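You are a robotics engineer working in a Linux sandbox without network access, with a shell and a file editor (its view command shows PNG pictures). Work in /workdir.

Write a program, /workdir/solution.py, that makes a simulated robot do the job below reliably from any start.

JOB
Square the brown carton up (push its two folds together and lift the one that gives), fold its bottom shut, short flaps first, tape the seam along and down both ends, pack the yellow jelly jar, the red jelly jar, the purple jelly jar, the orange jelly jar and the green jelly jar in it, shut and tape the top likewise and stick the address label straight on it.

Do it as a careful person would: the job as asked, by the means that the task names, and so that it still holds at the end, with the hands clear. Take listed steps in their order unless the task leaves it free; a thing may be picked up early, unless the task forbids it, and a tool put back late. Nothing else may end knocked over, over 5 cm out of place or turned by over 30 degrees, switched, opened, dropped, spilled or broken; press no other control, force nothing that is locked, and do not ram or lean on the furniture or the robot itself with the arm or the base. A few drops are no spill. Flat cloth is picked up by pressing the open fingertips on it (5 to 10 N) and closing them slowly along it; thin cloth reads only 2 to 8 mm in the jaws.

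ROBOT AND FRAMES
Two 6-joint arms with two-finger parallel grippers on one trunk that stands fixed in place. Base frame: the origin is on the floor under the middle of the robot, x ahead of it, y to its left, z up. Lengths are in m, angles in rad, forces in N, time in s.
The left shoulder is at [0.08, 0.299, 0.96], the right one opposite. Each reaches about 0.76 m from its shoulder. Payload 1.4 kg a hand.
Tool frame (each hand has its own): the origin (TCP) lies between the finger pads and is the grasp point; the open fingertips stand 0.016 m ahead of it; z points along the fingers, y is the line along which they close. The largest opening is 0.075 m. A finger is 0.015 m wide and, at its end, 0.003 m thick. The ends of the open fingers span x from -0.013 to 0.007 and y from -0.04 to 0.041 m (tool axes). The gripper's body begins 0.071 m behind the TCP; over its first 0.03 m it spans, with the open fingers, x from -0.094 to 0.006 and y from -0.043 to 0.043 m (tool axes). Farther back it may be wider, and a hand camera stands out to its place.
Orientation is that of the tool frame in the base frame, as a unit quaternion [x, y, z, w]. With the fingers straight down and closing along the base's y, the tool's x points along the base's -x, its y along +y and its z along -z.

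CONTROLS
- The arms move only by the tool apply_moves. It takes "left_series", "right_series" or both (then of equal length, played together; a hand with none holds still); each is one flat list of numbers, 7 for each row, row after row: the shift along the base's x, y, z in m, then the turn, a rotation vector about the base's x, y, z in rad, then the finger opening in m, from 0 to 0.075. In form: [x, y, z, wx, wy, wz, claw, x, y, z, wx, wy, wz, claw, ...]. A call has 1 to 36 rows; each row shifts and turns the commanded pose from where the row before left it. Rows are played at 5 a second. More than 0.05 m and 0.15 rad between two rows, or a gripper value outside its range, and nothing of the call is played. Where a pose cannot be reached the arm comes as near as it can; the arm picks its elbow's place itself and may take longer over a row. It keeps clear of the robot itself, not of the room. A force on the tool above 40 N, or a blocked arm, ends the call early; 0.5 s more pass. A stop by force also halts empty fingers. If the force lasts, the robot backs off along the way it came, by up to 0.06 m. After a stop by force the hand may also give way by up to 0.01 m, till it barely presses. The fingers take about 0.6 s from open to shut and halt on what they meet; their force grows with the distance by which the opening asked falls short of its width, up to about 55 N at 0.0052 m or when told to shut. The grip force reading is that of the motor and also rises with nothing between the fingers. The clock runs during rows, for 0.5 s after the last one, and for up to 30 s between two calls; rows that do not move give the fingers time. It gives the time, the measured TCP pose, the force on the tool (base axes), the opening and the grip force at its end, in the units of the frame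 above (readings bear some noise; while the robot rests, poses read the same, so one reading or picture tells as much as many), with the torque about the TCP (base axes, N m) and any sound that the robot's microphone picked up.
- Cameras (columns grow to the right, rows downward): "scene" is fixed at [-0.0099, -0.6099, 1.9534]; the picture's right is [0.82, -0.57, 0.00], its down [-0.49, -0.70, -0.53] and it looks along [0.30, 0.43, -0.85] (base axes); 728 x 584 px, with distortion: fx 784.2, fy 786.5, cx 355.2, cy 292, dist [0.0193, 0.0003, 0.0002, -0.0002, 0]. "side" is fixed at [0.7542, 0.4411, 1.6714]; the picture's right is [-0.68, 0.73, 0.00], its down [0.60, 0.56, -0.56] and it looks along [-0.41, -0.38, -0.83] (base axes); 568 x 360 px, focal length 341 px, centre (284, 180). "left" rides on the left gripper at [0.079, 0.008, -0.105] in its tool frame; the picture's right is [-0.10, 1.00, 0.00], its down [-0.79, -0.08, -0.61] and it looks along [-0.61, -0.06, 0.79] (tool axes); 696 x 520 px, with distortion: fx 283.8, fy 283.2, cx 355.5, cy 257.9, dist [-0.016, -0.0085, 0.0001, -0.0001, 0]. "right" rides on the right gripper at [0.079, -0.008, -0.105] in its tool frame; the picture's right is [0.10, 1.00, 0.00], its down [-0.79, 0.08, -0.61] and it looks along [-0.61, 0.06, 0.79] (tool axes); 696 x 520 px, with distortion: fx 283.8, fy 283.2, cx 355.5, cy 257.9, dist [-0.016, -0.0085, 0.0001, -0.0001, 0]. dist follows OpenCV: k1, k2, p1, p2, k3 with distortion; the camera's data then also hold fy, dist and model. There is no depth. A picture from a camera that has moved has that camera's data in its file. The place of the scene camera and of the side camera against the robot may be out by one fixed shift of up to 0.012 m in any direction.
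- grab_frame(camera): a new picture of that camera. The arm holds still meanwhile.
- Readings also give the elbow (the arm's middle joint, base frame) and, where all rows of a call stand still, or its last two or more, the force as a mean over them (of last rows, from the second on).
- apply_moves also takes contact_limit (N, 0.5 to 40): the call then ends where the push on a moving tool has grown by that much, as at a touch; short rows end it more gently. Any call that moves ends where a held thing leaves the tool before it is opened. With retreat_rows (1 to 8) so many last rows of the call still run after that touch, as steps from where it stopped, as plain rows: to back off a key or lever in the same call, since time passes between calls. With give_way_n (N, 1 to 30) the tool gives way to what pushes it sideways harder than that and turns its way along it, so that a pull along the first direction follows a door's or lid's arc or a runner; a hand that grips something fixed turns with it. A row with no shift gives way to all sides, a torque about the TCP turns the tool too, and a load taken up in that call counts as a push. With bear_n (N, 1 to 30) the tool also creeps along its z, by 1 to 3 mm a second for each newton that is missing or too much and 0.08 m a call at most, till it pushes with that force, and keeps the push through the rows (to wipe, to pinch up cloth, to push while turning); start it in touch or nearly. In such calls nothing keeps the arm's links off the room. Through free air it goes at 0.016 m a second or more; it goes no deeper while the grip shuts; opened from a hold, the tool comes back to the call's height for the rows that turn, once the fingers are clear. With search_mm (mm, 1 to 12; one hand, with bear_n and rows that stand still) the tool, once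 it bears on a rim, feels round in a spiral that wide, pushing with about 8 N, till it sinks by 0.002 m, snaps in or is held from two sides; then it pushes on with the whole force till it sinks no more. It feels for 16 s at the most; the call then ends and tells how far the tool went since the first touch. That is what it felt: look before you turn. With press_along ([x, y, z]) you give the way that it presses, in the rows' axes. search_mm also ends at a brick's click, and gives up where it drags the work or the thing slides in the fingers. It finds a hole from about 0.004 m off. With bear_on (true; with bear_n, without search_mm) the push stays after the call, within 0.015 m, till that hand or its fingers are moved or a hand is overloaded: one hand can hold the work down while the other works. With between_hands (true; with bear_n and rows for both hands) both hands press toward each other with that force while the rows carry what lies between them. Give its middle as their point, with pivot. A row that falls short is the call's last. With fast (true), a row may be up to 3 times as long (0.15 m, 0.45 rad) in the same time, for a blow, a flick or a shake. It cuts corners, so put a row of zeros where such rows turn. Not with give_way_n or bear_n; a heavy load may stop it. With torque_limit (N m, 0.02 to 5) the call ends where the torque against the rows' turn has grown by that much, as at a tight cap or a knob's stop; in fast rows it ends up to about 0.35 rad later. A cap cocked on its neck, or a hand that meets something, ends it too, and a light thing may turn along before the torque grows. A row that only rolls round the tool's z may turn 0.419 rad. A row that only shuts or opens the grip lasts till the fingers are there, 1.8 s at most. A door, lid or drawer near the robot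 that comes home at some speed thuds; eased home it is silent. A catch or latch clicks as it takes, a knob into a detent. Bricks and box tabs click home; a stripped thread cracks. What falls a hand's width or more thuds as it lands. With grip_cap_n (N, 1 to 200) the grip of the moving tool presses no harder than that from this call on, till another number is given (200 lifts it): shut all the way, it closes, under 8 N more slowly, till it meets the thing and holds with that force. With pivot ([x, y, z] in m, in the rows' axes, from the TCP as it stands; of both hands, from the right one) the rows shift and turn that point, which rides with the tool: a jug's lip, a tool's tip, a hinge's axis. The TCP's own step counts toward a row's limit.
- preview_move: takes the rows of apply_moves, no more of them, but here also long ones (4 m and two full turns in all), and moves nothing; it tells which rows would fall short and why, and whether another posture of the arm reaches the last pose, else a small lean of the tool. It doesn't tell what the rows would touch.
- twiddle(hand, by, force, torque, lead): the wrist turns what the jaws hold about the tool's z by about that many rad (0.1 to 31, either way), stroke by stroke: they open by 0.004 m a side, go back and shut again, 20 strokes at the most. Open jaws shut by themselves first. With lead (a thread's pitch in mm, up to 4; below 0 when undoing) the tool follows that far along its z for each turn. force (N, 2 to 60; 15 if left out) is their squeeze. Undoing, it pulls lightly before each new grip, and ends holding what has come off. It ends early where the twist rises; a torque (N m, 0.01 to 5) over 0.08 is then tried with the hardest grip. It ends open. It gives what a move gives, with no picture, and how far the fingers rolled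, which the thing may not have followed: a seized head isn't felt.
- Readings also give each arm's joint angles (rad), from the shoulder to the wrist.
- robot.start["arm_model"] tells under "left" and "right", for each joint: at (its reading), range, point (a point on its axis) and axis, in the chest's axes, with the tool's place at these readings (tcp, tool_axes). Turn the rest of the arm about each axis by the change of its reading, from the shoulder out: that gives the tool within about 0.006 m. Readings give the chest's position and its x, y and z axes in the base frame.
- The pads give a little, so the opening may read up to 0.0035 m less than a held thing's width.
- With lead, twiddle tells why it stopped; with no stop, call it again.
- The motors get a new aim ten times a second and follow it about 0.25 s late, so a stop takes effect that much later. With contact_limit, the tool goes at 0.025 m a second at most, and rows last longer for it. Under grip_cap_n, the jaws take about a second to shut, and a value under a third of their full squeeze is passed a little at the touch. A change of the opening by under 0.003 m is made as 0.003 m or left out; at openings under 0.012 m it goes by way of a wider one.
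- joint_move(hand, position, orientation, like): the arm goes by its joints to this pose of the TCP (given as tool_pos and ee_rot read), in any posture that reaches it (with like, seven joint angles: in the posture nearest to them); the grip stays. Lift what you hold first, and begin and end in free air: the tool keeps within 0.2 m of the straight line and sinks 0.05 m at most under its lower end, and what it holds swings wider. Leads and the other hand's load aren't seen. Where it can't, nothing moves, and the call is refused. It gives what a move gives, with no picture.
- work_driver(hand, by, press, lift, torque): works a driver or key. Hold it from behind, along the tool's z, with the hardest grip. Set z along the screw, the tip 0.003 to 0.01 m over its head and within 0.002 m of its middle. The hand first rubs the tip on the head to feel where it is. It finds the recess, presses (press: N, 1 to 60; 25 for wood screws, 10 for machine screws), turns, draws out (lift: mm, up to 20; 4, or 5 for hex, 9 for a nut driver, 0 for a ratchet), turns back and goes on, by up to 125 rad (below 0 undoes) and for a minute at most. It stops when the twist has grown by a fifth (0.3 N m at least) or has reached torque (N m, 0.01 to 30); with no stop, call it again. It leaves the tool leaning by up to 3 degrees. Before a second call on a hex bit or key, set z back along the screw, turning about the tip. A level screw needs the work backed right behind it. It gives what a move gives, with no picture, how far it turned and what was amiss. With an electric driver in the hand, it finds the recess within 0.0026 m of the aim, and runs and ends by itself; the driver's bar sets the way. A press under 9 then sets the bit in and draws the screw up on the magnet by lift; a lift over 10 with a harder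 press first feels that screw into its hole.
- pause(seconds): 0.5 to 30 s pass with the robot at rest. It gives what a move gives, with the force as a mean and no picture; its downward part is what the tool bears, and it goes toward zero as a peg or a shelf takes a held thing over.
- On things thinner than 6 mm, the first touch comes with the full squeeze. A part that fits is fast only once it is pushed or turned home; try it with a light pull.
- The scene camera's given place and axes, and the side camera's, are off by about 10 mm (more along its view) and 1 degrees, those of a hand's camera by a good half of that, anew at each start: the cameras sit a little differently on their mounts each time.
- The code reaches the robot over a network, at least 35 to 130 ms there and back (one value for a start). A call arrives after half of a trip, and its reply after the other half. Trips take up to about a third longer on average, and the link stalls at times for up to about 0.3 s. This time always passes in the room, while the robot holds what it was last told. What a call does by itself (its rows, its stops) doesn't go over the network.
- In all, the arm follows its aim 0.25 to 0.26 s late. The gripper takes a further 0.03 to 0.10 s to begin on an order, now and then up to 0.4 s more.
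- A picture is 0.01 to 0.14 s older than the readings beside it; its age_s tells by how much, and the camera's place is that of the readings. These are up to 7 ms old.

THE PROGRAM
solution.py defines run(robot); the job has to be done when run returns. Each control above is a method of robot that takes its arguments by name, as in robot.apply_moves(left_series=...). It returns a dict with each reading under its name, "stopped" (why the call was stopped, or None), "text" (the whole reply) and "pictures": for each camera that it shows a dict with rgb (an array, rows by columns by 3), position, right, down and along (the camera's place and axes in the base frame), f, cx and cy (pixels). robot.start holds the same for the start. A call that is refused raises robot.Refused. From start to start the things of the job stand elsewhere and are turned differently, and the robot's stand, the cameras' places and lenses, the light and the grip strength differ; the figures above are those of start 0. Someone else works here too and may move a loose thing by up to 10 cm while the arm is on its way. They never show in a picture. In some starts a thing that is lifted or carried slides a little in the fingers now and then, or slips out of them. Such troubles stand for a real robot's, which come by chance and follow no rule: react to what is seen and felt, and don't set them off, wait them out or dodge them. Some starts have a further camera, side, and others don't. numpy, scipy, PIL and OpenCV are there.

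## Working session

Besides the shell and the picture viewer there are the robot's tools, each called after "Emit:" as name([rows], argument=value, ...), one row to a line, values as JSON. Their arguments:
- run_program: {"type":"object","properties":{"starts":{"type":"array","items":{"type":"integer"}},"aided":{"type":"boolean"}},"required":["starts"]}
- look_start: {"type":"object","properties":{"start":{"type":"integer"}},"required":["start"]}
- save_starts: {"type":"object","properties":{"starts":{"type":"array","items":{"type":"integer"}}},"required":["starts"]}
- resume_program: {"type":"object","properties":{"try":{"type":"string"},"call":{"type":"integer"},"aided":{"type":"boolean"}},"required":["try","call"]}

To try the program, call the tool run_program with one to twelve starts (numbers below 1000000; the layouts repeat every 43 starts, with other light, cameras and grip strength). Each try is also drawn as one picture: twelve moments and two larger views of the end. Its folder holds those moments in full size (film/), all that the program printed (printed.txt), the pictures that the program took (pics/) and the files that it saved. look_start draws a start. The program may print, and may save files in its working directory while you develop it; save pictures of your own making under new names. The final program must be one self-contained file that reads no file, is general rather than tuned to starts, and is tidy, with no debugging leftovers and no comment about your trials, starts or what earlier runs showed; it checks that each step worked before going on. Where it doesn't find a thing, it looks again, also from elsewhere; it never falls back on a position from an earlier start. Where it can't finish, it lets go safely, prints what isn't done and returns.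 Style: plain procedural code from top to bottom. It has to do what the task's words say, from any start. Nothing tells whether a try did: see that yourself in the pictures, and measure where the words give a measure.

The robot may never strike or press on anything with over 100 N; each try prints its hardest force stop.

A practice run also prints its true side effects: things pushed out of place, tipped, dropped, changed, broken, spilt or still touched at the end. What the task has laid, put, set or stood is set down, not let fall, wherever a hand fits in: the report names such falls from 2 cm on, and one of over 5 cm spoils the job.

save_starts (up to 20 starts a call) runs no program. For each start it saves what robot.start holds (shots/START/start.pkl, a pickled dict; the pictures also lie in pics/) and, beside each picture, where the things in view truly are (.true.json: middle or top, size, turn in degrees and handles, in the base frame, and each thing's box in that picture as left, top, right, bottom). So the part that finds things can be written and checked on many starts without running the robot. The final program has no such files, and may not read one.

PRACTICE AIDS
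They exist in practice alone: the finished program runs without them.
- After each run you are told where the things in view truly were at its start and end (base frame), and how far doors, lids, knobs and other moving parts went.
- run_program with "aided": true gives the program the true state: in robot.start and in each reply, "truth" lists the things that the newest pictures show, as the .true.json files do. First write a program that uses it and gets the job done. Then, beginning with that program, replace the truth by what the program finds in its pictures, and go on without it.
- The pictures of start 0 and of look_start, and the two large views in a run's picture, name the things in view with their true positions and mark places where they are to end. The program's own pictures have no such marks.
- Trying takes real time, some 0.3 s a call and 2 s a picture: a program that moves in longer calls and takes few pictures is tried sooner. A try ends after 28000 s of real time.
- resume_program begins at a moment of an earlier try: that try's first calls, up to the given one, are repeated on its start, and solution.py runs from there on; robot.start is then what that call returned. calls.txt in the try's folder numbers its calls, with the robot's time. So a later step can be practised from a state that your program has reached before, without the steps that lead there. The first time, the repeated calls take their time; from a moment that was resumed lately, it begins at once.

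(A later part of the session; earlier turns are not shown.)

Emit:
run_program(starts=[86,87,88,89,95,105,109,115,120,121,124,126], aided=true)

```text
start 86: the program ran to its end; ended at 1263 s after 836 calls; force stops 0; side effects: none; picture: runs/133_start86/film.png
truly, at the start (base frame, m): jelly jar middle [0.396, 0.29, 0.772], turned 55.0 degrees; brown carton inside top [0.427, 0.11, 0.818], turned -99.0 degrees; jelly jar middle [0.346, 0.448, 0.772], turned -96.0 degrees; jelly jar middle [0.46, 0.433, 0.772], turned 130.0 degrees; jelly jar middle [0.391, -0.45, 0.772], turned 171.0 degrees; jelly jar middle [0.492, -0.428, 0.772], turned 122.0 degrees; address label middle [0.542, 0.301, 0.815], turned -89.0 degrees; brown carton left bottom flap middle [0.393, 0.151, 0.748], turned to 0.0 degrees (shut 90.0, open 0.0); brown carton front bottom flap middle [0.383, 0.117, 0.742], turned to 0.0 degrees (shut 90.0, open 0.0); brown carton left wall middle [0.477, 0.138, 0.748], turned to 2.0 degrees (shut 90.0, open 0.0); label feeder middle [0.568, 0.302, 0.777], turned -89.0 degrees; brown carton back bottom flap middle [0.36, -0.031, 0.751], turned to 0.0 degrees (shut 90.0, open 0.0); brown carton left top flap middle [0.561, 0.124, 0.748], turned to 0.0 degrees (shut 90.0, open 0.0); brown carton front top flap middle [0.559, 0.089, 0.742], turned to 0.0 degrees (shut 90.0, open 0.0); red tape gun middle [0.499, -0.254, 0.769], turned 5.0 degrees; brown carton back wall middle [0.448, -0.045, 0.751], turned to 178.0 degrees (shut 90.0, open 0.0)
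truly, at the end (base frame, m): brown carton middle [0.518, -0.101, 0.792], turned -158.0 degrees; jelly jar middle [0.55, 0.01, 0.78], turned 77.0 degrees; brown carton inside top [0.489, -0.03, 0.748], turned -158.0 degrees; jelly jar middle [0.412, -0.045, 0.78], turned -104.0 degrees; jelly jar middle [0.483, -0.016, 0.776], turned -43.0 degrees; jelly jar middle [0.467, -0.084, 0.779], turned -61.0 degrees; jelly jar middle [0.54, -0.054, 0.779], turned -149.0 degrees; address label middle [0.469, -0.008, 0.845], turned -68.0 degrees; brown carton right top flap middle [0.418, -0.057, 0.839], turned to 89.9 degrees (shut 90.0, open 0.0); brown carton right wall middle [0.383, -0.073, 0.792], turned to 88.0 degrees (shut 90.0, open 0.0); red tape gun middle [0.506, -0.256, 0.769], turned 5.0 degrees; brown carton front top flap middle [0.503, -0.065, 0.843], turned to 89.9 degrees (shut 90.0, open 0.0); brown carton back wall middle [0.455, 0.04, 0.792], turned to 92.0 degrees (shut 90.0, open 0.0); label feeder middle [0.568, 0.302, 0.777], turned -89.0 degrees; brown carton back top flap middle [0.47, 0.004, 0.843], turned to 90.2 degrees (shut 90.0, open 0.0); brown carton front bottom flap middle [0.503, -0.065, 0.742], turned to 90.0 degrees (shut 90.0, open 0.0)
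truly, parts that move: brown carton left bottom flap turns from 90 (shut) to 0 (open) degrees: 0 at the start, 0 to 100.7 on the way, 89.7 at the end; brown carton front bottom flap turns from 90 (shut) to 0 (open) degrees: 0 at the start, -9.6 to 90.3 on the way, 90 at the end; brown carton left wall turns from 90 (shut) to 0 (open) degrees: 2 at the start, 2 to 108.4 on the way, 88 at the end; brown carton back bottom flap turns from 90 (shut) to 0 (open) degrees: 0 at the start, -12.7 to 90.3 on the way, 90 at the end; brown carton left top flap turns from 90 (shut) to 0 (open) degrees: 0 at the start, -1.3 to 107.7 on the way, 89.9 at the end; brown carton front top flap turns from 90 (shut) to 0 (open) degrees: 0 at the start, -12 to 90.3 on the way, 89.9 at the end; brown carton back wall turns from 90 (shut) to 0 (open) degrees: 178 at the start, 71.6 to 178 on the way, 92 at the end; brown carton right bottom flap turns from 90 (shut) to 0 (open) degrees: -0 at the start, -1.6 to 100.5 on the way, 89.7 at the end

start 87: the program ran to its end; ended at 1582 s after 1117 calls; force stops 0; side effects: none; picture: runs/133_start87/film.png
truly, at the start (base frame, m): brown carton middle [0.484, -0.119, 0.742], turned -62.0 degrees; jelly jar middle [0.536, 0.262, 0.772], turned -148.0 degrees; brown carton inside top [0.444, -0.14, 0.818], turned -62.0 degrees; jelly jar middle [0.624, 0.28, 0.772], turned -137.0 degrees; jelly jar middle [0.449, 0.091, 0.772], turned -89.0 degrees; jelly jar middle [0.407, -0.589, 0.772], turned -6.0 degrees; jelly jar middle [0.506, -0.574, 0.772], turned -143.0 degrees; address label middle [0.638, 0.14, 0.815], turned -79.0 degrees; brown carton back bottom flap middle [0.475, -0.293, 0.751], turned to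 0.0 degrees (shut 90.0, open 0.0); brown carton right bottom flap middle [0.495, -0.323, 0.744], turned to -0.0 degrees (shut 90.0, open 0.0); gift tag box middle [0.62, 0.385, 0.755], turned -82.0 degrees; red tape gun middle [0.559, -0.433, 0.769], turned 10.0 degrees; brown carton front bottom flap middle [0.405, -0.161, 0.742], turned to 0.0 degrees (shut 90.0, open 0.0)
truly, at the end (base frame, m): brown carton middle [0.523, -0.125, 0.792], turned -165.0 degrees; jelly jar middle [0.571, -0.017, 0.78], turned 25.0 degrees; brown carton inside top [0.503, -0.051, 0.748], turned -165.0 degrees; jelly jar middle [0.432, -0.058, 0.78], turned -100.0 degrees; jelly jar middle [0.5, -0.036, 0.776], turned 136.0 degrees; jelly jar middle [0.475, -0.103, 0.779], turned 89.0 degrees; jelly jar middle [0.55, -0.08, 0.779], turned -106.0 degrees; address label middle [0.638, 0.14, 0.815], turned -79.0 degrees; brown carton right top flap middle [0.43, -0.069, 0.839], turned to 89.7 degrees (shut 90.0, open 0.0); brown carton right wall middle [0.393, -0.079, 0.792], turned to 88.4 degrees (shut 90.0, open 0.0); brown carton front top flap middle [0.513, -0.088, 0.843], turned to 89.8 degrees (shut 90.0, open 0.0); brown carton back top flap middle [0.489, -0.014, 0.843], turned to 89.9 degrees (shut 90.0, open 0.0); brown carton back wall middle [0.48, 0.023, 0.792], turned to 91.6 degrees (shut 90.0, open 0.0); brown carton front bottom flap middle [0.513, -0.088, 0.742], turned to 90.0 degrees (shut 90.0, open 0.0); red tape gun middle [0.559, -0.435, 0.769], turned 10.0 degrees; brown carton left top flap middle [0.573, -0.033, 0.839], turned to 89.7 degrees (shut 90.0, open 0.0)
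truly, parts that move: brown carton back bottom flap turns from 90 (shut) to 0 (open) degrees: 0 at the start, -11.8 to 90.3 on the way, 90 at the end; brown carton right bottom flap turns from 90 (shut) to 0 (open) degrees: -0 at the start, -0.1 to 102.4 on the way, 89.7 at the end; brown carton front bottom flap turns from 90 (shut) to 0 (open) degrees: 0 at the start, -8.2 to 90.3 on the way, 90 at the end; brown carton left bottom flap turns from 90 (shut) to 0 (open) degrees: 0 at the start, 0 to 98.5 on the way, 89.7 at the end; brown carton back wall turns from 90 (shut) to 0 (open) degrees: 178 at the start, 69.3 to 178 on the way, 91.6 at the end; brown carton left wall turns from 90 (shut) to 0 (open) degrees: 2 at the start, 2 to 110.7 on the way, 88.4 at the end; brown carton back top flap turns from 90 (shut) to 0 (open) degrees: 0 at the start, -7.4 to 90.3 on the way, 89.9 at the end; brown carton left top flap turns from 90 (shut) to 0 (open) degrees: 0 at the start, -1.3 to 104.3 on the way, 89.7 at the end
square carton: the left hand has no hold of the jar
stick label: the label stayed on the feeder
stick label: the label stayed on the feeder
stick label: the label stayed on the feeder
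stick label: the label stayed on the feeder
stick label: the label stayed on the feeder
stick label: the label stayed on the feeder
stick label: the label stayed on the feeder

start 88: the program ran to its end; ended at 1301 s after 865 calls; force stops 0; side effects: none; picture: runs/133_start88/film.png
truly, at the start (base frame, m): brown carton middle [0.495, 0.085, 0.742], turned -90.0 degrees; jelly jar middle [0.414, 0.472, 0.772], turned -6.0 degrees; brown carton inside top [0.45, 0.085, 0.818], turned -90.0 degrees; jelly jar middle [0.374, 0.347, 0.772], turned 90.0 degrees; jelly jar middle [0.682, 0.167, 0.772], turned -81.0 degrees; jelly jar middle [0.408, -0.485, 0.772], turned -178.0 degrees; jelly jar middle [0.54, -0.455, 0.772], turned 132.0 degrees; address label middle [0.59, 0.305, 0.815], turned -90.0 degrees; brown carton left bottom flap middle [0.41, 0.12, 0.748], turned to 0.0 degrees (shut 90.0, open 0.0); brown carton front bottom flap middle [0.406, 0.085, 0.742], turned to 0.0 degrees (shut 90.0, open 0.0); brown carton left wall middle [0.495, 0.12, 0.748], turned to 2.0 degrees (shut 90.0, open 0.0); red tape gun middle [0.539, -0.303, 0.769], turned 5.0 degrees; brown carton left top flap middle [0.58, 0.12, 0.748], turned to 0.0 degrees (shut 90.0, open 0.0); label feeder middle [0.616, 0.305, 0.777], turned -90.0 degrees; brown carton back bottom flap middle [0.406, -0.065, 0.751], turned to 0.0 degrees (shut 90.0, open 0.0); brown carton front top flap middle [0.584, 0.085, 0.742], turned to 0.0 degrees (shut 90.0, open 0.0)
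truly, at the end (base frame, m): brown carton middle [0.512, -0.09, 0.792], turned -156.0 degrees; jelly jar middle [0.544, 0.024, 0.78], turned 174.0 degrees; brown carton inside top [0.481, -0.02, 0.748], turned -156.0 degrees; jelly jar middle [0.404, -0.039, 0.78], turned 106.0 degrees; jelly jar middle [0.474, -0.006, 0.776], turned 96.0 degrees; jelly jar middle [0.463, -0.076, 0.779], turned -45.0 degrees; jelly jar middle [0.535, -0.044, 0.779], turned 174.0 degrees; address label middle [0.467, 0.002, 0.845], turned -67.0 degrees; brown carton right top flap middle [0.411, -0.05, 0.839], turned to 89.9 degrees (shut 90.0, open 0.0); brown carton right wall middle [0.377, -0.067, 0.792], turned to 88.4 degrees (shut 90.0, open 0.0); brown carton front top flap middle [0.497, -0.055, 0.843], turned to 89.8 degrees (shut 90.0, open 0.0); brown carton back wall middle [0.445, 0.049, 0.792], turned to 91.6 degrees (shut 90.0, open 0.0); red tape gun middle [0.536, -0.302, 0.769], turned 5.0 degrees; brown carton back top flap middle [0.461, 0.014, 0.843], turned to 90.2 degrees (shut 90.0, open 0.0); brown carton front bottom flap middle [0.497, -0.055, 0.742], turned to 90.0 degrees (shut 90.0, open 0.0); label feeder middle [0.616, 0.305, 0.777], turned -90.0 degrees
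truly, parts that move: brown carton left bottom flap turns from 90 (shut) to 0 (open) degrees: 0 at the start, 0 to 103 on the way, 89.7 at the end; brown carton front bottom flap turns from 90 (shut) to 0 (open) degrees: 0 at the start, -9.9 to 90.3 on the way, 90 at the end; brown carton left wall turns from 90 (shut) to 0 (open) degrees: 2 at the start, 2 to 109.3 on the way, 88.4 at the end; brown carton left top flap turns from 90 (shut) to 0 (open) degrees: 0 at the start, -0.6 to 106.6 on the way, 89.9 at the end; brown carton back bottom flap turns from 90 (shut) to 0 (open) degrees: 0 at the start, -7.6 to 90.3 on the way, 90 at the end; brown carton front top flap turns from 90 (shut) to 0 (open) degrees: 0 at the start, -9.6 to 90.3 on the way, 89.8 at the end; brown carton right bottom flap turns from 90 (shut) to 0 (open) degrees: -0 at the start, -0.1 to 105.8 on the way, 89.7 at the end; brown carton right wall turns from 90 (shut) to 0 (open) degrees: 2 at the start, 2 to 93 on the way, 88.4 at the end

start 89: the program ran to its end; ended at 1326 s after 847 calls; force stops 0; side effects: none; picture: runs/133_start89/film.png
truly, at the start (base frame, m): brown carton middle [0.495, 0.035, 0.742], turned -90.0 degrees; jelly jar middle [0.468, 0.208, 0.772], turned 140.0 degrees; brown carton inside top [0.45, 0.035, 0.818], turned -90.0 degrees; jelly jar middle [0.554, 0.397, 0.772], turned -69.0 degrees; jelly jar middle [0.424, 0.398, 0.772], turned 12.0 degrees; jelly jar middle [0.407, -0.493, 0.772], turned 92.0 degrees; jelly jar middle [0.571, -0.491, 0.772], turned 111.0 degrees; address label middle [0.59, 0.255, 0.815], turned -90.0 degrees; brown carton back bottom flap middle [0.406, -0.115, 0.751], turned to 0.0 degrees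 (shut 90.0, open 0.0); brown carton right bottom flap middle [0.41, -0.15, 0.744], turned to -0.0 degrees (shut 90.0, open 0.0); brown carton front bottom flap middle [0.406, 0.035, 0.742], turned to 0.0 degrees (shut 90.0, open 0.0); brown carton left bottom flap middle [0.41, 0.07, 0.748], turned to 0.0 degrees (shut 90.0, open 0.0); brown carton back wall middle [0.495, -0.115, 0.751], turned to 178.0 degrees (shut 90.0, open 0.0); brown carton right wall middle [0.495, -0.15, 0.744], turned to 2.0 degrees (shut 90.0, open 0.0); brown carton left wall middle [0.495, 0.07, 0.748], turned to 2.0 degrees (shut 90.0, open 0.0); brown carton back top flap middle [0.584, -0.115, 0.751], turned to 0.0 degrees (shut 90.0, open 0.0)
truly, at the end (base frame, m): brown carton middle [0.527, -0.134, 0.792], turned -160.0 degrees; jelly jar middle [0.564, -0.025, 0.78], turned -16.0 degrees; brown carton inside top [0.5, -0.062, 0.748], turned -160.0 degrees; jelly jar middle [0.422, -0.08, 0.78], turned -151.0 degrees; jelly jar middle [0.552, -0.092, 0.779], turned 134.0 degrees; address label middle [0.484, -0.042, 0.845], turned -69.0 degrees; brown carton right top flap middle [0.429, -0.088, 0.839], turned to 89.9 degrees (shut 90.0, open 0.0); brown carton right wall middle [0.393, -0.102, 0.792], turned to 88.2 degrees (shut 90.0, open 0.0); brown carton front top flap middle [0.514, -0.099, 0.843], turned to 89.9 degrees (shut 90.0, open 0.0); brown carton back top flap middle [0.483, -0.028, 0.843], turned to 90.2 degrees (shut 90.0, open 0.0); red tape gun middle [0.538, -0.354, 0.769], turned 5.0 degrees; brown carton back wall middle [0.47, 0.008, 0.792], turned to 91.8 degrees (shut 90.0, open 0.0); brown carton front bottom flap middle [0.514, -0.099, 0.742],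 turned to 90.0 degrees (shut 90.0, open 0.0); label feeder middle [0.616, 0.255, 0.777], turned -90.0 degrees; brown carton left top flap middle [0.568, -0.039, 0.839], turned to 89.9 degrees (shut 90.0, open 0.0); brown carton back bottom flap middle [0.483, -0.028, 0.742], turned to 90.0 degrees (shut 90.0, open 0.0)
truly, parts that move: brown carton back bottom flap turns from 90 (shut) to 0 (open) degrees: 0 at the start, -12 to 90.3 on the way, 90 at the end; brown carton right bottom flap turns from 90 (shut) to 0 (open) degrees: -0 at the start, -1.4 to 101 on the way, 89.7 at the end; brown carton front bottom flap turns from 90 (shut) to 0 (open) degrees: 0 at the start, -8.9 to 90.3 on the way, 90 at the end; brown carton left bottom flap turns from 90 (shut) to 0 (open) degrees: 0 at the start, 0 to 101.9 on the way, 89.7 at the end; brown carton back wall turns from 90 (shut) to 0 (open) degrees: 178 at the start, 71.5 to 178 on the way, 91.8 at the end; brown carton right wall turns from 90 (shut) to 0 (open) degrees: 2 at the start, 2 to 95.2 on the way, 88.2 at the end; brown carton left wall turns from 90 (shut) to 0 (open) degrees: 2 at the start, 2 to 108.5 on the way, 88.2 at the end; brown carton back top flap turns from 90 (shut) to 0 (open) degrees: 0 at the start, -6.4 to 90.3 on the way, 90.2 at the end

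start 95: the program ran to its end; ended at 135 s after 110 calls; force stops 0; side effects: none; picture: runs/133_start95/film.png
truly, at the start (base frame, m): brown carton middle [0.514, 0.071, 0.742], turned -89.0 degrees; jelly jar middle [0.685, 0.17, 0.772], turned -162.0 degrees; brown carton inside top [0.469, 0.07, 0.818], turned -89.0 degrees; jelly jar middle [0.431, 0.469, 0.772], turned 148.0 degrees; jelly jar middle [0.516, 0.43, 0.772], turned -135.0 degrees; jelly jar middle [0.407, -0.455, 0.772], turned -170.0 degrees; jelly jar middle [0.484, -0.506, 0.772], turned -65.0 degrees; address label middle [0.509, 0.27, 0.815], turned -99.0 degrees; brown carton left bottom flap middle [0.428, 0.105, 0.748], turned to 0.0 degrees (shut 90.0, open 0.0); label feeder middle [0.535, 0.266, 0.777], turned -99.0 degrees; brown carton front bottom flap middle [0.425, 0.07, 0.742], turned to 0.0 degrees (shut 90.0, open 0.0); brown carton left wall middle [0.513, 0.106, 0.748], turned to 2.0 degrees (shut 90.0, open 0.0); brown carton left top flap middle [0.598, 0.106, 0.748], turned to 0.0 degrees (shut 90.0, open 0.0); red tape gun middle [0.546, -0.297, 0.769], turned 11.0 degrees; brown carton back bottom flap middle [0.426, -0.08, 0.751], turned to 0.0 degrees (shut 90.0, open 0.0); brown carton front top flap middle [0.602, 0.071, 0.742], turned to 0.0 degrees (shut 90.0, open 0.0)
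truly, at the end (base frame, m): brown carton middle [0.514, 0.071, 0.742], turned -89.0 degrees; jelly jar middle [0.71, 0.25, 0.773], turned -162.0 degrees; brown carton inside top [0.469, 0.07, 0.818], turned -89.0 degrees; jelly jar middle [0.431, 0.469, 0.772], turned 148.0 degrees; jelly jar middle [0.516, 0.43, 0.772], turned -135.0 degrees; jelly jar middle [0.407, -0.455, 0.772], turned -170.0 degrees; jelly jar middle [0.484, -0.506, 0.772], turned -65.0 degrees; address label middle [0.509, 0.27, 0.815], turned -99.0 degrees; brown carton left bottom flap middle [0.428, 0.105, 0.748], turned to 0.0 degrees (shut 90.0, open 0.0); label feeder middle [0.535, 0.266, 0.777], turned -99.0 degrees; brown carton right bottom flap middle [0.43, -0.115, 0.744], turned to -0.0 degrees (shut 90.0, open 0.0); brown carton back bottom flap middle [0.426, -0.08, 0.751], turned to 0.0 degrees (shut 90.0, open 0.0); brown carton front bottom flap middle [0.425, 0.07, 0.742], turned to 0.0 degrees (shut 90.0, open 0.0); red tape gun middle [0.546, -0.297, 0.769], turned 11.0 degrees; brown carton left wall middle [0.513, 0.106, 0.748], turned to 2.0 degrees (shut 90.0, open 0.0); brown carton right wall middle [0.515, -0.115, 0.744], turned to 2.0 degrees (shut 90.0, open 0.0)
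truly, parts that move: brown carton left bottom flap turns from 90 (shut) to 0 (open) degrees: 0 at the start, 0 to 0 on the way, 0 at the end; brown carton front bottom flap turns from 90 (shut) to 0 (open) degrees: 0 at the start, 0 to 0 on the way, 0 at the end; brown carton left wall turns from 90 (shut) to 0 (open) degrees: 2 at the start, 2 to 2 on the way, 2 at the end; brown carton left top flap turns from 90 (shut) to 0 (open) degrees: 0 at the start, 0 to 0 on the way, 0 at the end; brown carton back bottom flap turns from 90 (shut) to 0 (open) degrees: 0 at the start, 0 to 0 on the way, 0 at the end; brown carton front top flap turns from 90 (shut) to 0 (open) degrees: 0 at the start, 0 to 0 on the way, 0 at the end; brown carton right bottom flap turns from 90 (shut) to 0 (open) degrees: -0 at the start, -0 to -0 on the way, -0 at the end; brown carton right wall turns from 90 (shut) to 0 (open) degrees: 2 at the start, 2 to 2 on the way, 2 at the end
square carton: the yellow jar cannot be gripped
square carton: the yellow jar cannot be moved
square carton: the yellow jar cannot be moved
square carton: the yellow jar cannot be moved
square carton: the yellow jar cannot be moved
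square carton: the yellow jar cannot be moved
square carton: the yellow jar cannot be moved

start 105: the program ran to its end; ended at 1354 s after 920 calls; force stops 0; side effects: none; picture: runs/133_start105/film.png
truly, at the start (base frame, m): brown carton middle [0.445, -0.015, 0.742], turned -90.0 degrees; jelly jar middle [0.467, 0.13, 0.772], turned 1.0 degrees; brown carton inside top [0.4, -0.015, 0.818], turned -90.0 degrees; jelly jar middle [0.424, 0.219, 0.772], turned 160.0 degrees; jelly jar middle [0.413, 0.328, 0.772], turned 97.0 degrees; jelly jar middle [0.313, -0.53, 0.772], turned 24.0 degrees; jelly jar middle [0.51, -0.565, 0.772], turned -152.0 degrees; address label middle [0.54, 0.205, 0.815], turned -90.0 degrees; red tape gun middle [0.489, -0.403, 0.769], turned 5.0 degrees; gift tag box middle [0.57, 0.435, 0.755], turned -82.0 degrees; brown carton right bottom flap middle [0.36, -0.2, 0.744], turned to -0.0 degrees (shut 90.0, open 0.0); brown carton back bottom flap middle [0.356, -0.165, 0.751], turned to 0.0 degrees (shut 90.0, open 0.0); label feeder middle [0.566, 0.205, 0.777], turned -90.0 degrees; brown carton right wall middle [0.445, -0.2, 0.744], turned to 2.0 degrees (shut 90.0, open 0.0); parcel twine middle [0.61, -0.59, 0.778], turned -90.0 degrees
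truly, at the end (base frame, m): brown carton middle [0.549, -0.153, 0.792], turned -160.0 degrees; jelly jar middle [0.587, -0.04, 0.78], turned 151.0 degrees; jelly jar middle [0.447, -0.093, 0.78], turned -169.0 degrees; jelly jar middle [0.515, -0.065, 0.776], turned -66.0 degrees; jelly jar middle [0.498, -0.134, 0.78], turned 166.0 degrees; jelly jar middle [0.571, -0.106, 0.779], turned -111.0 degrees; address label middle [0.507, -0.06, 0.845], turned -72.0 degrees; brown carton right top flap middle [0.451, -0.106, 0.839], turned to 89.9 degrees (shut 90.0, open 0.0); brown carton right wall middle [0.415, -0.12, 0.792], turned to 88.3 degrees (shut 90.0, open 0.0); red tape gun middle [0.483, -0.401, 0.769], turned 5.0 degrees; brown carton front top flap middle [0.535, -0.117, 0.843], turned to 90.0 degrees (shut 90.0, open 0.0); label feeder middle [0.566, 0.205, 0.777], turned -90.0 degrees; brown carton back top flap middle [0.505, -0.046, 0.843], turned to 90.2 degrees (shut 90.0, open 0.0); brown carton front bottom flap middle [0.535, -0.117, 0.742], turned to 90.0 degrees (shut 90.0, open 0.0); gift tag box middle [0.57, 0.435, 0.755], turned -82.0 degrees; brown carton back wall middle [0.492, -0.01, 0.792], turned to 91.7 degrees (shut 90.0, open 0.0)
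truly, parts that move: brown carton right bottom flap turns from 90 (shut) to 0 (open) degrees: -0 at the start, -1 to 102 on the way, 89.7 at the end; brown carton back bottom flap turns from 90 (shut) to 0 (open) degrees: 0 at the start, -12.7 to 90.3 on the way, 90 at the end; brown carton right wall turns from 90 (shut) to 0 (open) degrees: 2 at the start, 2 to 108.8 on the way, 88.3 at the end; brown carton back wall turns from 90 (shut) to 0 (open) degrees: 178 at the start, 71.2 to 178 on the way, 91.7 at the end; brown carton right top flap turns from 90 (shut) to 0 (open) degrees: -0 at the start, -0 to 109.7 on the way, 89.9 at the end; brown carton back top flap turns from 90 (shut) to 0 (open) degrees: 0 at the start, -5.2 to 90.3 on the way, 90.2 at the end; brown carton left bottom flap turns from 90 (shut) to 0 (open) degrees: 0 at the start, 0 to 101.5 on the way, 89.7 at the end; brown carton left wall turns from 90 (shut) to 0 (open) degrees: 2 at the start, 2 to 108.8 on the way, 88.3 at the end

start 109: the program ran to its end; ended at 1601 s after 1095 calls; force stops 0; side effects: none; picture: runs/133_start109/film.png
truly, at the start (base frame, m): brown carton middle [0.405, 0.157, 0.742], turned -70.0 degrees; jelly jar middle [0.577, 0.444, 0.772], turned -117.0 degrees; brown carton inside top [0.363, 0.141, 0.818], turned -70.0 degrees; jelly jar middle [0.491, 0.373, 0.772], turned -78.0 degrees; jelly jar middle [0.473, 0.448, 0.772], turned -176.0 degrees; jelly jar middle [0.392, -0.538, 0.772], turned -51.0 degrees; jelly jar middle [0.462, -0.402, 0.772], turned -53.0 degrees; address label middle [0.586, 0.25, 0.815], turned -95.0 degrees; red tape gun middle [0.501, -0.274, 0.769], turned -5.0 degrees; parcel twine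 middle [0.61, -0.49, 0.778], turned -90.0 degrees; gift tag box middle [0.57, 0.535, 0.755], turned -82.0 degrees; brown carton left bottom flap middle [0.313, 0.16, 0.748], turned to 0.0 degrees (shut 90.0, open 0.0); brown carton left wall middle [0.393, 0.19, 0.748], turned to 2.0 degrees (shut 90.0, open 0.0)
truly, at the end (base frame, m): brown carton middle [0.5, -0.17, 0.792], turned -166.0 degrees; jelly jar middle [0.55, -0.063, 0.78], turned -47.0 degrees; jelly jar middle [0.407, -0.101, 0.78], turned -14.0 degrees; jelly jar middle [0.481, -0.08, 0.776], turned -2.0 degrees; jelly jar middle [0.451, -0.147, 0.78], turned 78.0 degrees; jelly jar middle [0.527, -0.128, 0.779], turned 45.0 degrees; address label middle [0.467, -0.075, 0.845], turned -78.0 degrees; brown carton right top flap middle [0.407, -0.113, 0.839], turned to 89.9 degrees (shut 90.0, open 0.0); brown carton right wall middle [0.37, -0.124, 0.792], turned to 88.2 degrees (shut 90.0, open 0.0); brown carton front top flap middle [0.491, -0.133, 0.843], turned to 90.2 degrees (shut 90.0, open 0.0); brown carton back top flap middle [0.467, -0.059, 0.843], turned to 90.2 degrees (shut 90.0, open 0.0); red tape gun middle [0.513, -0.279, 0.769], turned -5.0 degrees; brown carton left top flap middle [0.55, -0.079, 0.839], turned to 89.9 degrees (shut 90.0, open 0.0); brown carton back wall middle [0.458, -0.022, 0.792], turned to 91.8 degrees (shut 90.0, open 0.0); brown carton back bottom flap middle [0.467, -0.059, 0.742], turned to 90.0 degrees (shut 90.0, open 0.0); label feeder middle [0.64, 0.255, 0.777], turned -78.0 degrees
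truly, parts that move: brown carton left bottom flap turns from 90 (shut) to 0 (open) degrees: 0 at the start, 0 to 105.7 on the way, 89.7 at the end; brown carton left wall turns from 90 (shut) to 0 (open) degrees: 2 at the start, 2 to 108.3 on the way, 88.2 at the end; brown carton left top flap turns from 90 (shut) to 0 (open) degrees: 0 at the start, -1.3 to 106.3 on the way, 89.9 at the end; brown carton front bottom flap turns from 90 (shut) to 0 (open) degrees: 0 at the start, -10.9 to 90.3 on the way, 90 at the end; brown carton front top flap turns from 90 (shut) to 0 (open) degrees: 0 at the start, -12.5 to 90.3 on the way, 90.2 at the end; brown carton back bottom flap turns from 90 (shut) to 0 (open) degrees: 0 at the start, -15.3 to 90.3 on the way, 90 at the end; brown carton right bottom flap turns from 90 (shut) to 0 (open) degrees: -0 at the start, -1.5 to 102.8 on the way, 89.7 at the end; brown carton back wall turns from 90 (shut) to 0 (open) degrees: 178 at the start, 71.7 to 178 on the way, 91.8 at the end
square carton: there is no room to open the carton
square carton: there is no room to open the carton

start 115: the program ran to its end; ended at 1455 s after 1004 calls; force stops 0; side effects: none; picture: runs/133_start115/film.png
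truly, at the start (base frame, m): brown carton middle [0.531, -0.134, 0.742], turned -101.0 degrees; jelly jar middle [0.426, 0.252, 0.772], turned -111.0 degrees; brown carton inside top [0.487, -0.125, 0.818], turned -101.0 degrees; jelly jar middle [0.39, 0.053, 0.772], turned -41.0 degrees; jelly jar middle [0.397, 0.387, 0.772], turned 24.0 degrees; jelly jar middle [0.411, -0.617, 0.772], turned -58.0 degrees; jelly jar middle [0.526, -0.633, 0.772], turned -31.0 degrees; address label middle [0.562, 0.119, 0.815], turned -66.0 degrees; brown carton right bottom flap middle [0.412, -0.299, 0.744], turned to -0.0 degrees (shut 90.0, open 0.0); gift tag box middle [0.62, 0.385, 0.755], turned -82.0 degrees; brown carton back bottom flap middle [0.415, -0.264, 0.751], turned to 0.0 degrees (shut 90.0, open 0.0); brown carton right wall middle [0.496, -0.315, 0.744], turned to 2.0 degrees (shut 90.0, open 0.0); brown carton back wall middle [0.502, -0.281, 0.751], turned to 178.0 degrees (shut 90.0, open 0.0)
truly, at the end (base frame, m): brown carton middle [0.477, 0.032, 0.792], turned -112.0 degrees; jelly jar middle [0.421, 0.136, 0.78], turned 104.0 degrees; brown carton inside top [0.406, 0.061, 0.748], turned -112.0 degrees; jelly jar middle [0.365, -0.007, 0.78], turned -176.0 degrees; jelly jar middle [0.392, 0.067, 0.776], turned -102.0 degrees; jelly jar middle [0.433, 0.017, 0.779], turned 58.0 degrees; jelly jar middle [0.46, 0.083, 0.78], turned 13.0 degrees; address label middle [0.576, 0.128, 0.824], turned -77.0 degrees; brown carton back top flap middle [0.333, 0.089, 0.881], turned to -1.5 degrees (shut 90.0, open 0.0); brown carton left top flap middle [0.435, 0.133, 0.857], turned to 62.8 degrees (shut 90.0, open 0.0); brown carton right top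 flap middle [0.364, -0.042, 0.877], turned to 1.4 degrees (shut 90.0, open 0.0); brown carton back wall middle [0.334, 0.088, 0.792], turned to 90.8 degrees (shut 90.0, open 0.0); brown carton left wall middle [0.447, 0.164, 0.792], turned to 89.2 degrees (shut 90.0, open 0.0); brown carton right wall middle [0.363, -0.043, 0.792], turned to 89.2 degrees (shut 90.0, open 0.0); brown carton left bottom flap middle [0.434, 0.129, 0.745], turned to 89.7 degrees (shut 90.0, open 0.0); brown carton front top flap middle [0.474, 0.034, 0.881], turned to 4.3 degrees (shut 90.0, open 0.0)
truly, parts that move: brown carton right bottom flap turns from 90 (shut) to 0 (open) degrees: -0 at the start, -0.9 to 104.8 on the way, 89.7 at the end; brown carton back bottom flap turns from 90 (shut) to 0 (open) degrees: 0 at the start, -12 to 90.3 on the way, 90 at the end; brown carton right wall turns from 90 (shut) to 0 (open) degrees: 2 at the start, 2 to 92.4 on the way, 89.2 at the end; brown carton back wall turns from 90 (shut) to 0 (open) degrees: 178 at the start, 70.9 to 178 on the way, 90.8 at the end; brown carton back top flap turns from 90 (shut) to 0 (open) degrees: 0 at the start, -9.5 to 0.8 on the way, -1.5 at the end; brown carton front bottom flap turns from 90 (shut) to 0 (open) degrees: 0 at the start, -10 to 90.3 on the way, 90 at the end; brown carton left bottom flap turns from 90 (shut) to 0 (open) degrees: 0 at the start, 0 to 99.5 on the way, 89.7 at the end; brown carton left wall turns from 90 (shut) to 0 (open) degrees: 2 at the start, 2 to 109.1 on the way, 89.2 at the end
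shut and tape: a flap did not fold
shut and tape: a flap did not fold
shut and tape: a flap did not fold
shut and tape: a flap did not fold
shut and tape: a flap did not fold
shut and tape: a flap did not fold
shut and tape: a flap did not fold
shut and tape: a flap did not fold

start 120: the program ran to its end; ended at 1381 s after 906 calls; force stops 0; side effects: none; picture: runs/133_start120/film.png
truly, at the start (base frame, m): brown carton middle [0.4, 0.048, 0.743], turned -109.0 degrees; jelly jar middle [0.625, 0.21, 0.772], turned -7.0 degrees; brown carton inside top [0.357, 0.062, 0.82], turned -109.0 degrees; jelly jar middle [0.356, 0.357, 0.772], turned 75.0 degrees; jelly jar middle [0.371, 0.535, 0.772], turned 155.0 degrees; jelly jar middle [0.406, -0.455, 0.772], turned -54.0 degrees; jelly jar middle [0.4, -0.371, 0.772], turned -110.0 degrees; address label middle [0.58, 0.36, 0.815], turned -96.0 degrees; brown carton left bottom flap middle [0.331, 0.108, 0.75], turned to 0.0 degrees (shut 90.0, open 0.0); brown carton front bottom flap middle [0.316, 0.077, 0.743], turned to 0.0 degrees (shut 90.0, open 0.0); brown carton left wall middle [0.412, 0.081, 0.75], turned to 2.0 degrees (shut 90.0, open 0.0); brown carton left top flap middle [0.492, 0.054, 0.751], turned to 0.0 degrees (shut 90.0, open 0.0); red tape gun middle [0.485, -0.212, 0.769], turned 11.0 degrees; brown carton right top flap middle [0.421, -0.155, 0.745], turned to 0.3 degrees (shut 90.0, open 0.0); brown carton right wall middle [0.341, -0.127, 0.744], turned to 2.0 degrees (shut 90.0, open 0.0); parcel twine middle [0.61, -0.44, 0.778], turned -90.0 degrees
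truly, at the end (base frame, m): brown carton middle [0.512, -0.099, 0.792], turned -158.0 degrees; jelly jar middle [0.545, 0.013, 0.78], turned -159.0 degrees; brown carton inside top [0.483, -0.028, 0.748], turned -158.0 degrees; jelly jar middle [0.407, -0.045, 0.78], turned 86.0 degrees; jelly jar middle [0.476, -0.015, 0.776], turned -39.0 degrees; jelly jar middle [0.461, -0.081, 0.779], turned 75.0 degrees; jelly jar middle [0.535, -0.052, 0.779], turned 15.0 degrees; address label middle [0.466, -0.011, 0.845], turned -68.0 degrees; brown carton right top flap middle [0.413, -0.056, 0.839], turned to 89.9 degrees (shut 90.0, open 0.0); brown carton right wall middle [0.378, -0.072, 0.792], turned to 88.4 degrees (shut 90.0, open 0.0); brown carton front top flap middle [0.498, -0.064, 0.843], turned to 90.0 degrees (shut 90.0, open 0.0); red tape gun middle [0.503, -0.212, 0.769], turned -7.0 degrees; brown carton back wall middle [0.45, 0.041, 0.792], turned to 91.6 degrees (shut 90.0, open 0.0); brown carton back top flap middle [0.464, 0.006, 0.843], turned to 90.2 degrees (shut 90.0, open 0.0); brown carton front bottom flap middle [0.498, -0.064, 0.742], turned to 90.0 degrees (shut 90.0, open 0.0); label feeder middle [0.606, 0.357, 0.777], turned -96.0 degrees
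truly, parts that move: brown carton left bottom flap turns from 90 (shut) to 0 (open) degrees: 0 at the start, 0 to 101 on the way, 89.7 at the end; brown carton front bottom flap turns from 90 (shut) to 0 (open) degrees: 0 at the start, -10 to 90.3 on the way, 90 at the end; brown carton left wall turns from 90 (shut) to 0 (open) degrees: 2 at the start, 2 to 109.4 on the way, 88.4 at the end; brown carton left top flap turns from 90 (shut) to 0 (open) degrees: 0 at the start, -1.3 to 106.6 on the way, 89.9 at the end; brown carton right top flap turns from 90 (shut) to 0 (open) degrees: 0.3 at the start, 0.3 to 109.7 on the way, 89.9 at the end; brown carton right wall turns from 90 (shut) to 0 (open) degrees: 2 at the start, 2 to 92.2 on the way, 88.4 at the end; brown carton right bottom flap turns from 90 (shut) to 0 (open) degrees: -0 at the start, -1.6 to 101.7 on the way, 89.7 at the end; brown carton back top flap turns from 90 (shut) to 0 (open) degrees: 0.2 at the start, -6.6 to 90.3 on the way, 90.2 at the end

start 121: the program ran to its end; ended at 1450 s after 948 calls; force stops 0; side effects: none; picture: runs/133_start121/film.png
truly, at the start (base frame, m): brown carton middle [0.439, -0.116, 0.742], turned -90.0 degrees; jelly jar middle [0.68, 0.044, 0.772], turned 154.0 degrees; brown carton inside top [0.394, -0.116, 0.818], turned -90.0 degrees; jelly jar middle [0.456, 0.096, 0.772], turned -66.0 degrees; jelly jar middle [0.407, 0.291, 0.772], turned 63.0 degrees; jelly jar middle [0.486, -0.624, 0.772], turned -18.0 degrees; jelly jar middle [0.564, -0.642, 0.772], turned 17.0 degrees; address label middle [0.608, 0.156, 0.815], turned -92.0 degrees; brown carton right bottom flap middle [0.353, -0.3, 0.744], turned to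 -0.0 degrees (shut 90.0, open 0.0); brown carton back bottom flap middle [0.349, -0.265, 0.751], turned to 0.0 degrees (shut 90.0, open 0.0); brown carton right wall middle [0.438, -0.301, 0.744], turned to 2.0 degrees (shut 90.0, open 0.0); brown carton back wall middle [0.438, -0.266, 0.751], turned to 178.0 degrees (shut 90.0, open 0.0); gift tag box middle [0.62, 0.385, 0.755], turned -82.0 degrees; red tape gun middle [0.54, -0.474, 0.769], turned 4.0 degrees; brown carton back top flap middle [0.527, -0.266, 0.751], turned to 0.0 degrees (shut 90.0, open 0.0)
truly, at the end (base frame, m): brown carton middle [0.517, -0.107, 0.792], turned -156.0 degrees; jelly jar middle [0.467, -0.096, 0.78], turned 169.0 degrees; brown carton inside top [0.486, -0.037, 0.748], turned -156.0 degrees; jelly jar middle [0.546, 0.006, 0.78], turned -119.0 degrees; jelly jar middle [0.411, -0.055, 0.78], turned 178.0 degrees; jelly jar middle [0.538, -0.054, 0.78], turned -126.0 degrees; jelly jar middle [0.47, 0.001, 0.776], turned -77.0 degrees; address label middle [0.472, -0.017, 0.846], turned -66.0 degrees; brown carton right top flap middle [0.416, -0.067, 0.839], turned to 89.9 degrees (shut 90.0, open 0.0); brown carton right wall middle [0.382, -0.083, 0.792], turned to 88.2 degrees (shut 90.0, open 0.0); brown carton front top flap middle [0.502, -0.072, 0.843], turned to 89.9 degrees (shut 90.0, open 0.0); brown carton back top flap middle [0.467, -0.003, 0.843], turned to 90.2 degrees (shut 90.0, open 0.0); brown carton back wall middle [0.451, 0.032, 0.792], turned to 91.8 degrees (shut 90.0, open 0.0); brown carton front bottom flap middle [0.502, -0.072, 0.742], turned to 90.0 degrees (shut 90.0, open 0.0); brown carton left top flap middle [0.552, -0.009, 0.839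], turned to 89.9 degrees (shut 90.0, open 0.0); red tape gun middle [0.534, -0.476, 0.769], turned 5.0 degrees
truly, parts that move: brown carton right bottom flap turns from 90 (shut) to 0 (open) degrees: -0 at the start, -0.1 to 99.9 on the way, 89.7 at the end; brown carton back bottom flap turns from 90 (shut) to 0 (open) degrees: 0 at the start, -13.1 to 90.3 on the way, 90 at the end; brown carton right wall turns from 90 (shut) to 0 (open) degrees: 2 at the start, 2 to 89.6 on the way, 88.2 at the end; brown carton back wall turns from 90 (shut) to 0 (open) degrees: 178 at the start, 69.2 to 178 on the way, 91.8 at the end; brown carton back top flap turns from 90 (shut) to 0 (open) degrees: 0 at the start, -6.5 to 90.3 on the way, 90.2 at the end; brown carton front bottom flap turns from 90 (shut) to 0 (open) degrees: 0 at the start, -4.6 to 90.3 on the way, 90 at the end; brown carton left bottom flap turns from 90 (shut) to 0 (open) degrees: 0 at the start, 0 to 103.6 on the way, 89.7 at the end; brown carton left wall turns from 90 (shut) to 0 (open) degrees: 2 at the start, 2 to 110.8 on the way, 88.2 at the end

start 124: the program ran to its end; ended at 1499 s after 977 calls; force stops 0; side effects: none; picture: runs/133_start124/film.png
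truly, at the start (base frame, m): brown carton middle [0.495, 0.135, 0.742], turned -90.0 degrees; jelly jar middle [0.417, 0.36, 0.772], turned 142.0 degrees; brown carton inside top [0.45, 0.135, 0.818], turned -90.0 degrees; jelly jar middle [0.391, 0.519, 0.772], turned 54.0 degrees; jelly jar middle [0.467, 0.465, 0.772], turned -90.0 degrees; jelly jar middle [0.546, -0.446, 0.772], turned 9.0 degrees; jelly jar middle [0.383, -0.441, 0.772], turned 174.0 degrees; address label middle [0.59, 0.355, 0.815], turned -90.0 degrees; red tape gun middle [0.539, -0.253, 0.769], turned 5.0 degrees; parcel twine middle [0.66, -0.44, 0.778], turned -90.0 degrees; brown carton right bottom flap middle [0.41, -0.05, 0.744], turned to -0.0 degrees (shut 90.0, open 0.0)
truly, at the end (base frame, m): brown carton middle [0.512, -0.095, 0.792], turned -161.0 degrees; jelly jar middle [0.552, 0.015, 0.78], turned -25.0 degrees; brown carton inside top [0.488, -0.022, 0.748], turned -161.0 degrees; jelly jar middle [0.41, -0.035, 0.78], turned 19.0 degrees; jelly jar middle [0.481, -0.008, 0.776], turned 49.0 degrees; jelly jar middle [0.463, -0.074, 0.779], turned 35.0 degrees; jelly jar middle [0.538, -0.051, 0.779], turned -52.0 degrees; address label middle [0.481, 0.004, 0.846], turned -71.0 degrees; brown carton right top flap middle [0.416, -0.046, 0.839], turned to 89.9 degrees (shut 90.0, open 0.0); brown carton right wall middle [0.38, -0.059, 0.792], turned to 88.8 degrees (shut 90.0, open 0.0); brown carton front top flap middle [0.5, -0.059, 0.843], turned to 89.9 degrees (shut 90.0, open 0.0); red tape gun middle [0.548, -0.252, 0.769], turned 5.0 degrees; brown carton back top flap middle [0.472, 0.013, 0.843], turned to 90.2 degrees (shut 90.0, open 0.0); brown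 carton back wall middle [0.46, 0.049, 0.792], turned to 91.2 degrees (shut 90.0, open 0.0); brown carton front bottom flap middle [0.5, -0.059, 0.742], turned to 90.0 degrees (shut 90.0, open 0.0); brown carton left top flap middle [0.556, 0.0, 0.839], turned to 89.9 degrees (shut 90.0, open 0.0)
truly, parts that move: brown carton right bottom flap turns from 90 (shut) to 0 (open) degrees: -0 at the start, -1.6 to 103.2 on the way, 89.7 at the end; brown carton left bottom flap turns from 90 (shut) to 0 (open) degrees: 0 at the start, 0 to 100.4 on the way, 89.7 at the end; brown carton front bottom flap turns from 90 (shut) to 0 (open) degrees: 0 at the start, -8.8 to 90.3 on the way, 90 at the end; brown carton left wall turns from 90 (shut) to 0 (open) degrees: 2 at the start, 2 to 110.3 on the way, 88.8 at the end; brown carton left top flap turns from 90 (shut) to 0 (open) degrees: 0 at the start, -0.9 to 103.9 on the way, 89.9 at the end; brown carton front top flap turns from 90 (shut) to 0 (open) degrees: 0 at the start, -11.4 to 90.3 on the way, 89.9 at the end; brown carton back bottom flap turns from 90 (shut) to 0 (open) degrees: 0 at the start, -8.6 to 90.3 on the way, 90 at the end; brown carton right wall turns from 90 (shut) to 0 (open) degrees: 2 at the start, 2 to 93.4 on the way, 88.8 at the end
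pack jar: a move was stopped (stopped in row 5 (left hand): the held thing left the tool; the commanded pose is now the measured one)
shut and tape: the tape was not laid in one piece

start 126: the program ran to its end; ended at 1318 s after 883 calls; force stops 0; side effects: none; picture: runs/133_start126/film.png
truly, at the start (base frame, m): brown carton middle [0.475, 0.12, 0.742], turned -67.0 degrees; jelly jar middle [0.42, 0.307, 0.772], turned -162.0 degrees; brown carton inside top [0.434, 0.103, 0.818], turned -67.0 degrees; jelly jar middle [0.399, 0.503, 0.772], turned 148.0 degrees; jelly jar middle [0.566, 0.455, 0.772], turned 82.0 degrees; jelly jar middle [0.397, -0.393, 0.772], turned -84.0 degrees; jelly jar middle [0.555, -0.406, 0.772], turned 73.0 degrees; address label middle [0.628, 0.342, 0.815], turned -89.0 degrees; red tape gun middle [0.525, -0.23, 0.769], turned 10.0 degrees; parcel twine middle [0.66, -0.44, 0.778], turned -90.0 degrees; brown carton right bottom flap middle [0.469, -0.083, 0.744], turned to -0.0 degrees (shut 90.0, open 0.0)
truly, at the end (base frame, m): brown carton middle [0.519, -0.095, 0.792], turned -157.0 degrees; jelly jar middle [0.549, 0.019, 0.78], turned 117.0 degrees; brown carton inside top [0.489, -0.024, 0.748], turned -157.0 degrees; jelly jar middle [0.416, -0.045, 0.78], turned 138.0 degrees; jelly jar middle [0.482, -0.008, 0.776], turned 160.0 degrees; jelly jar middle [0.468, -0.08, 0.78], turned 37.0 degrees; jelly jar middle [0.541, -0.05, 0.779], turned 109.0 degrees; address label middle [0.476, -0.005, 0.846], turned -67.0 degrees; brown carton right top flap middle [0.418, -0.054, 0.839], turned to 89.9 degrees (shut 90.0, open 0.0); brown carton right wall middle [0.384,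 -0.07, 0.792], turned to 88.0 degrees (shut 90.0, open 0.0); brown carton front top flap middle [0.504, -0.06, 0.843], turned to 89.8 degrees (shut 90.0, open 0.0); red tape gun middle [0.523, -0.229, 0.769], turned 11.0 degrees; brown carton back wall middle [0.454, 0.044, 0.792], turned to 92.0 degrees (shut 90.0, open 0.0); brown carton back top flap middle [0.469, 0.009, 0.843], turned to 90.2 degrees (shut 90.0, open 0.0); brown carton front bottom flap middle [0.504, -0.06, 0.742], turned to 90.0 degrees (shut 90.0, open 0.0); brown carton left top flap middle [0.554, 0.003, 0.839], turned to 89.9 degrees (shut 90.0, open 0.0)
truly, parts that move: brown carton right bottom flap turns from 90 (shut) to 0 (open) degrees: -0 at the start, -1.5 to 101.4 on the way, 89.7 at the end; brown carton left bottom flap turns from 90 (shut) to 0 (open) degrees: 0 at the start, 0 to 97.4 on the way, 89.7 at the end; brown carton left wall turns from 90 (shut) to 0 (open) degrees: 2 at the start, 2 to 111.4 on the way, 88 at the end; brown carton left top flap turns from 90 (shut) to 0 (open) degrees: 0 at the start, -1 to 105.1 on the way, 89.9 at the end; brown carton front bottom flap turns from 90 (shut) to 0 (open) degrees: 0 at the start, -7.7 to 90.3 on the way, 90 at the end; brown carton front top flap turns from 90 (shut) to 0 (open) degrees: 0 at the start, -8.4 to 90.3 on the way, 89.8 at the end; brown carton back bottom flap turns from 90 (shut) to 0 (open) degrees: 0 at the start, -7.8 to 90.3 on the way, 90 at the end; brown carton right wall turns from 90 (shut) to 0 (open) degrees: 2 at the start, 2 to 93.1 on the way, 88 at the end
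```

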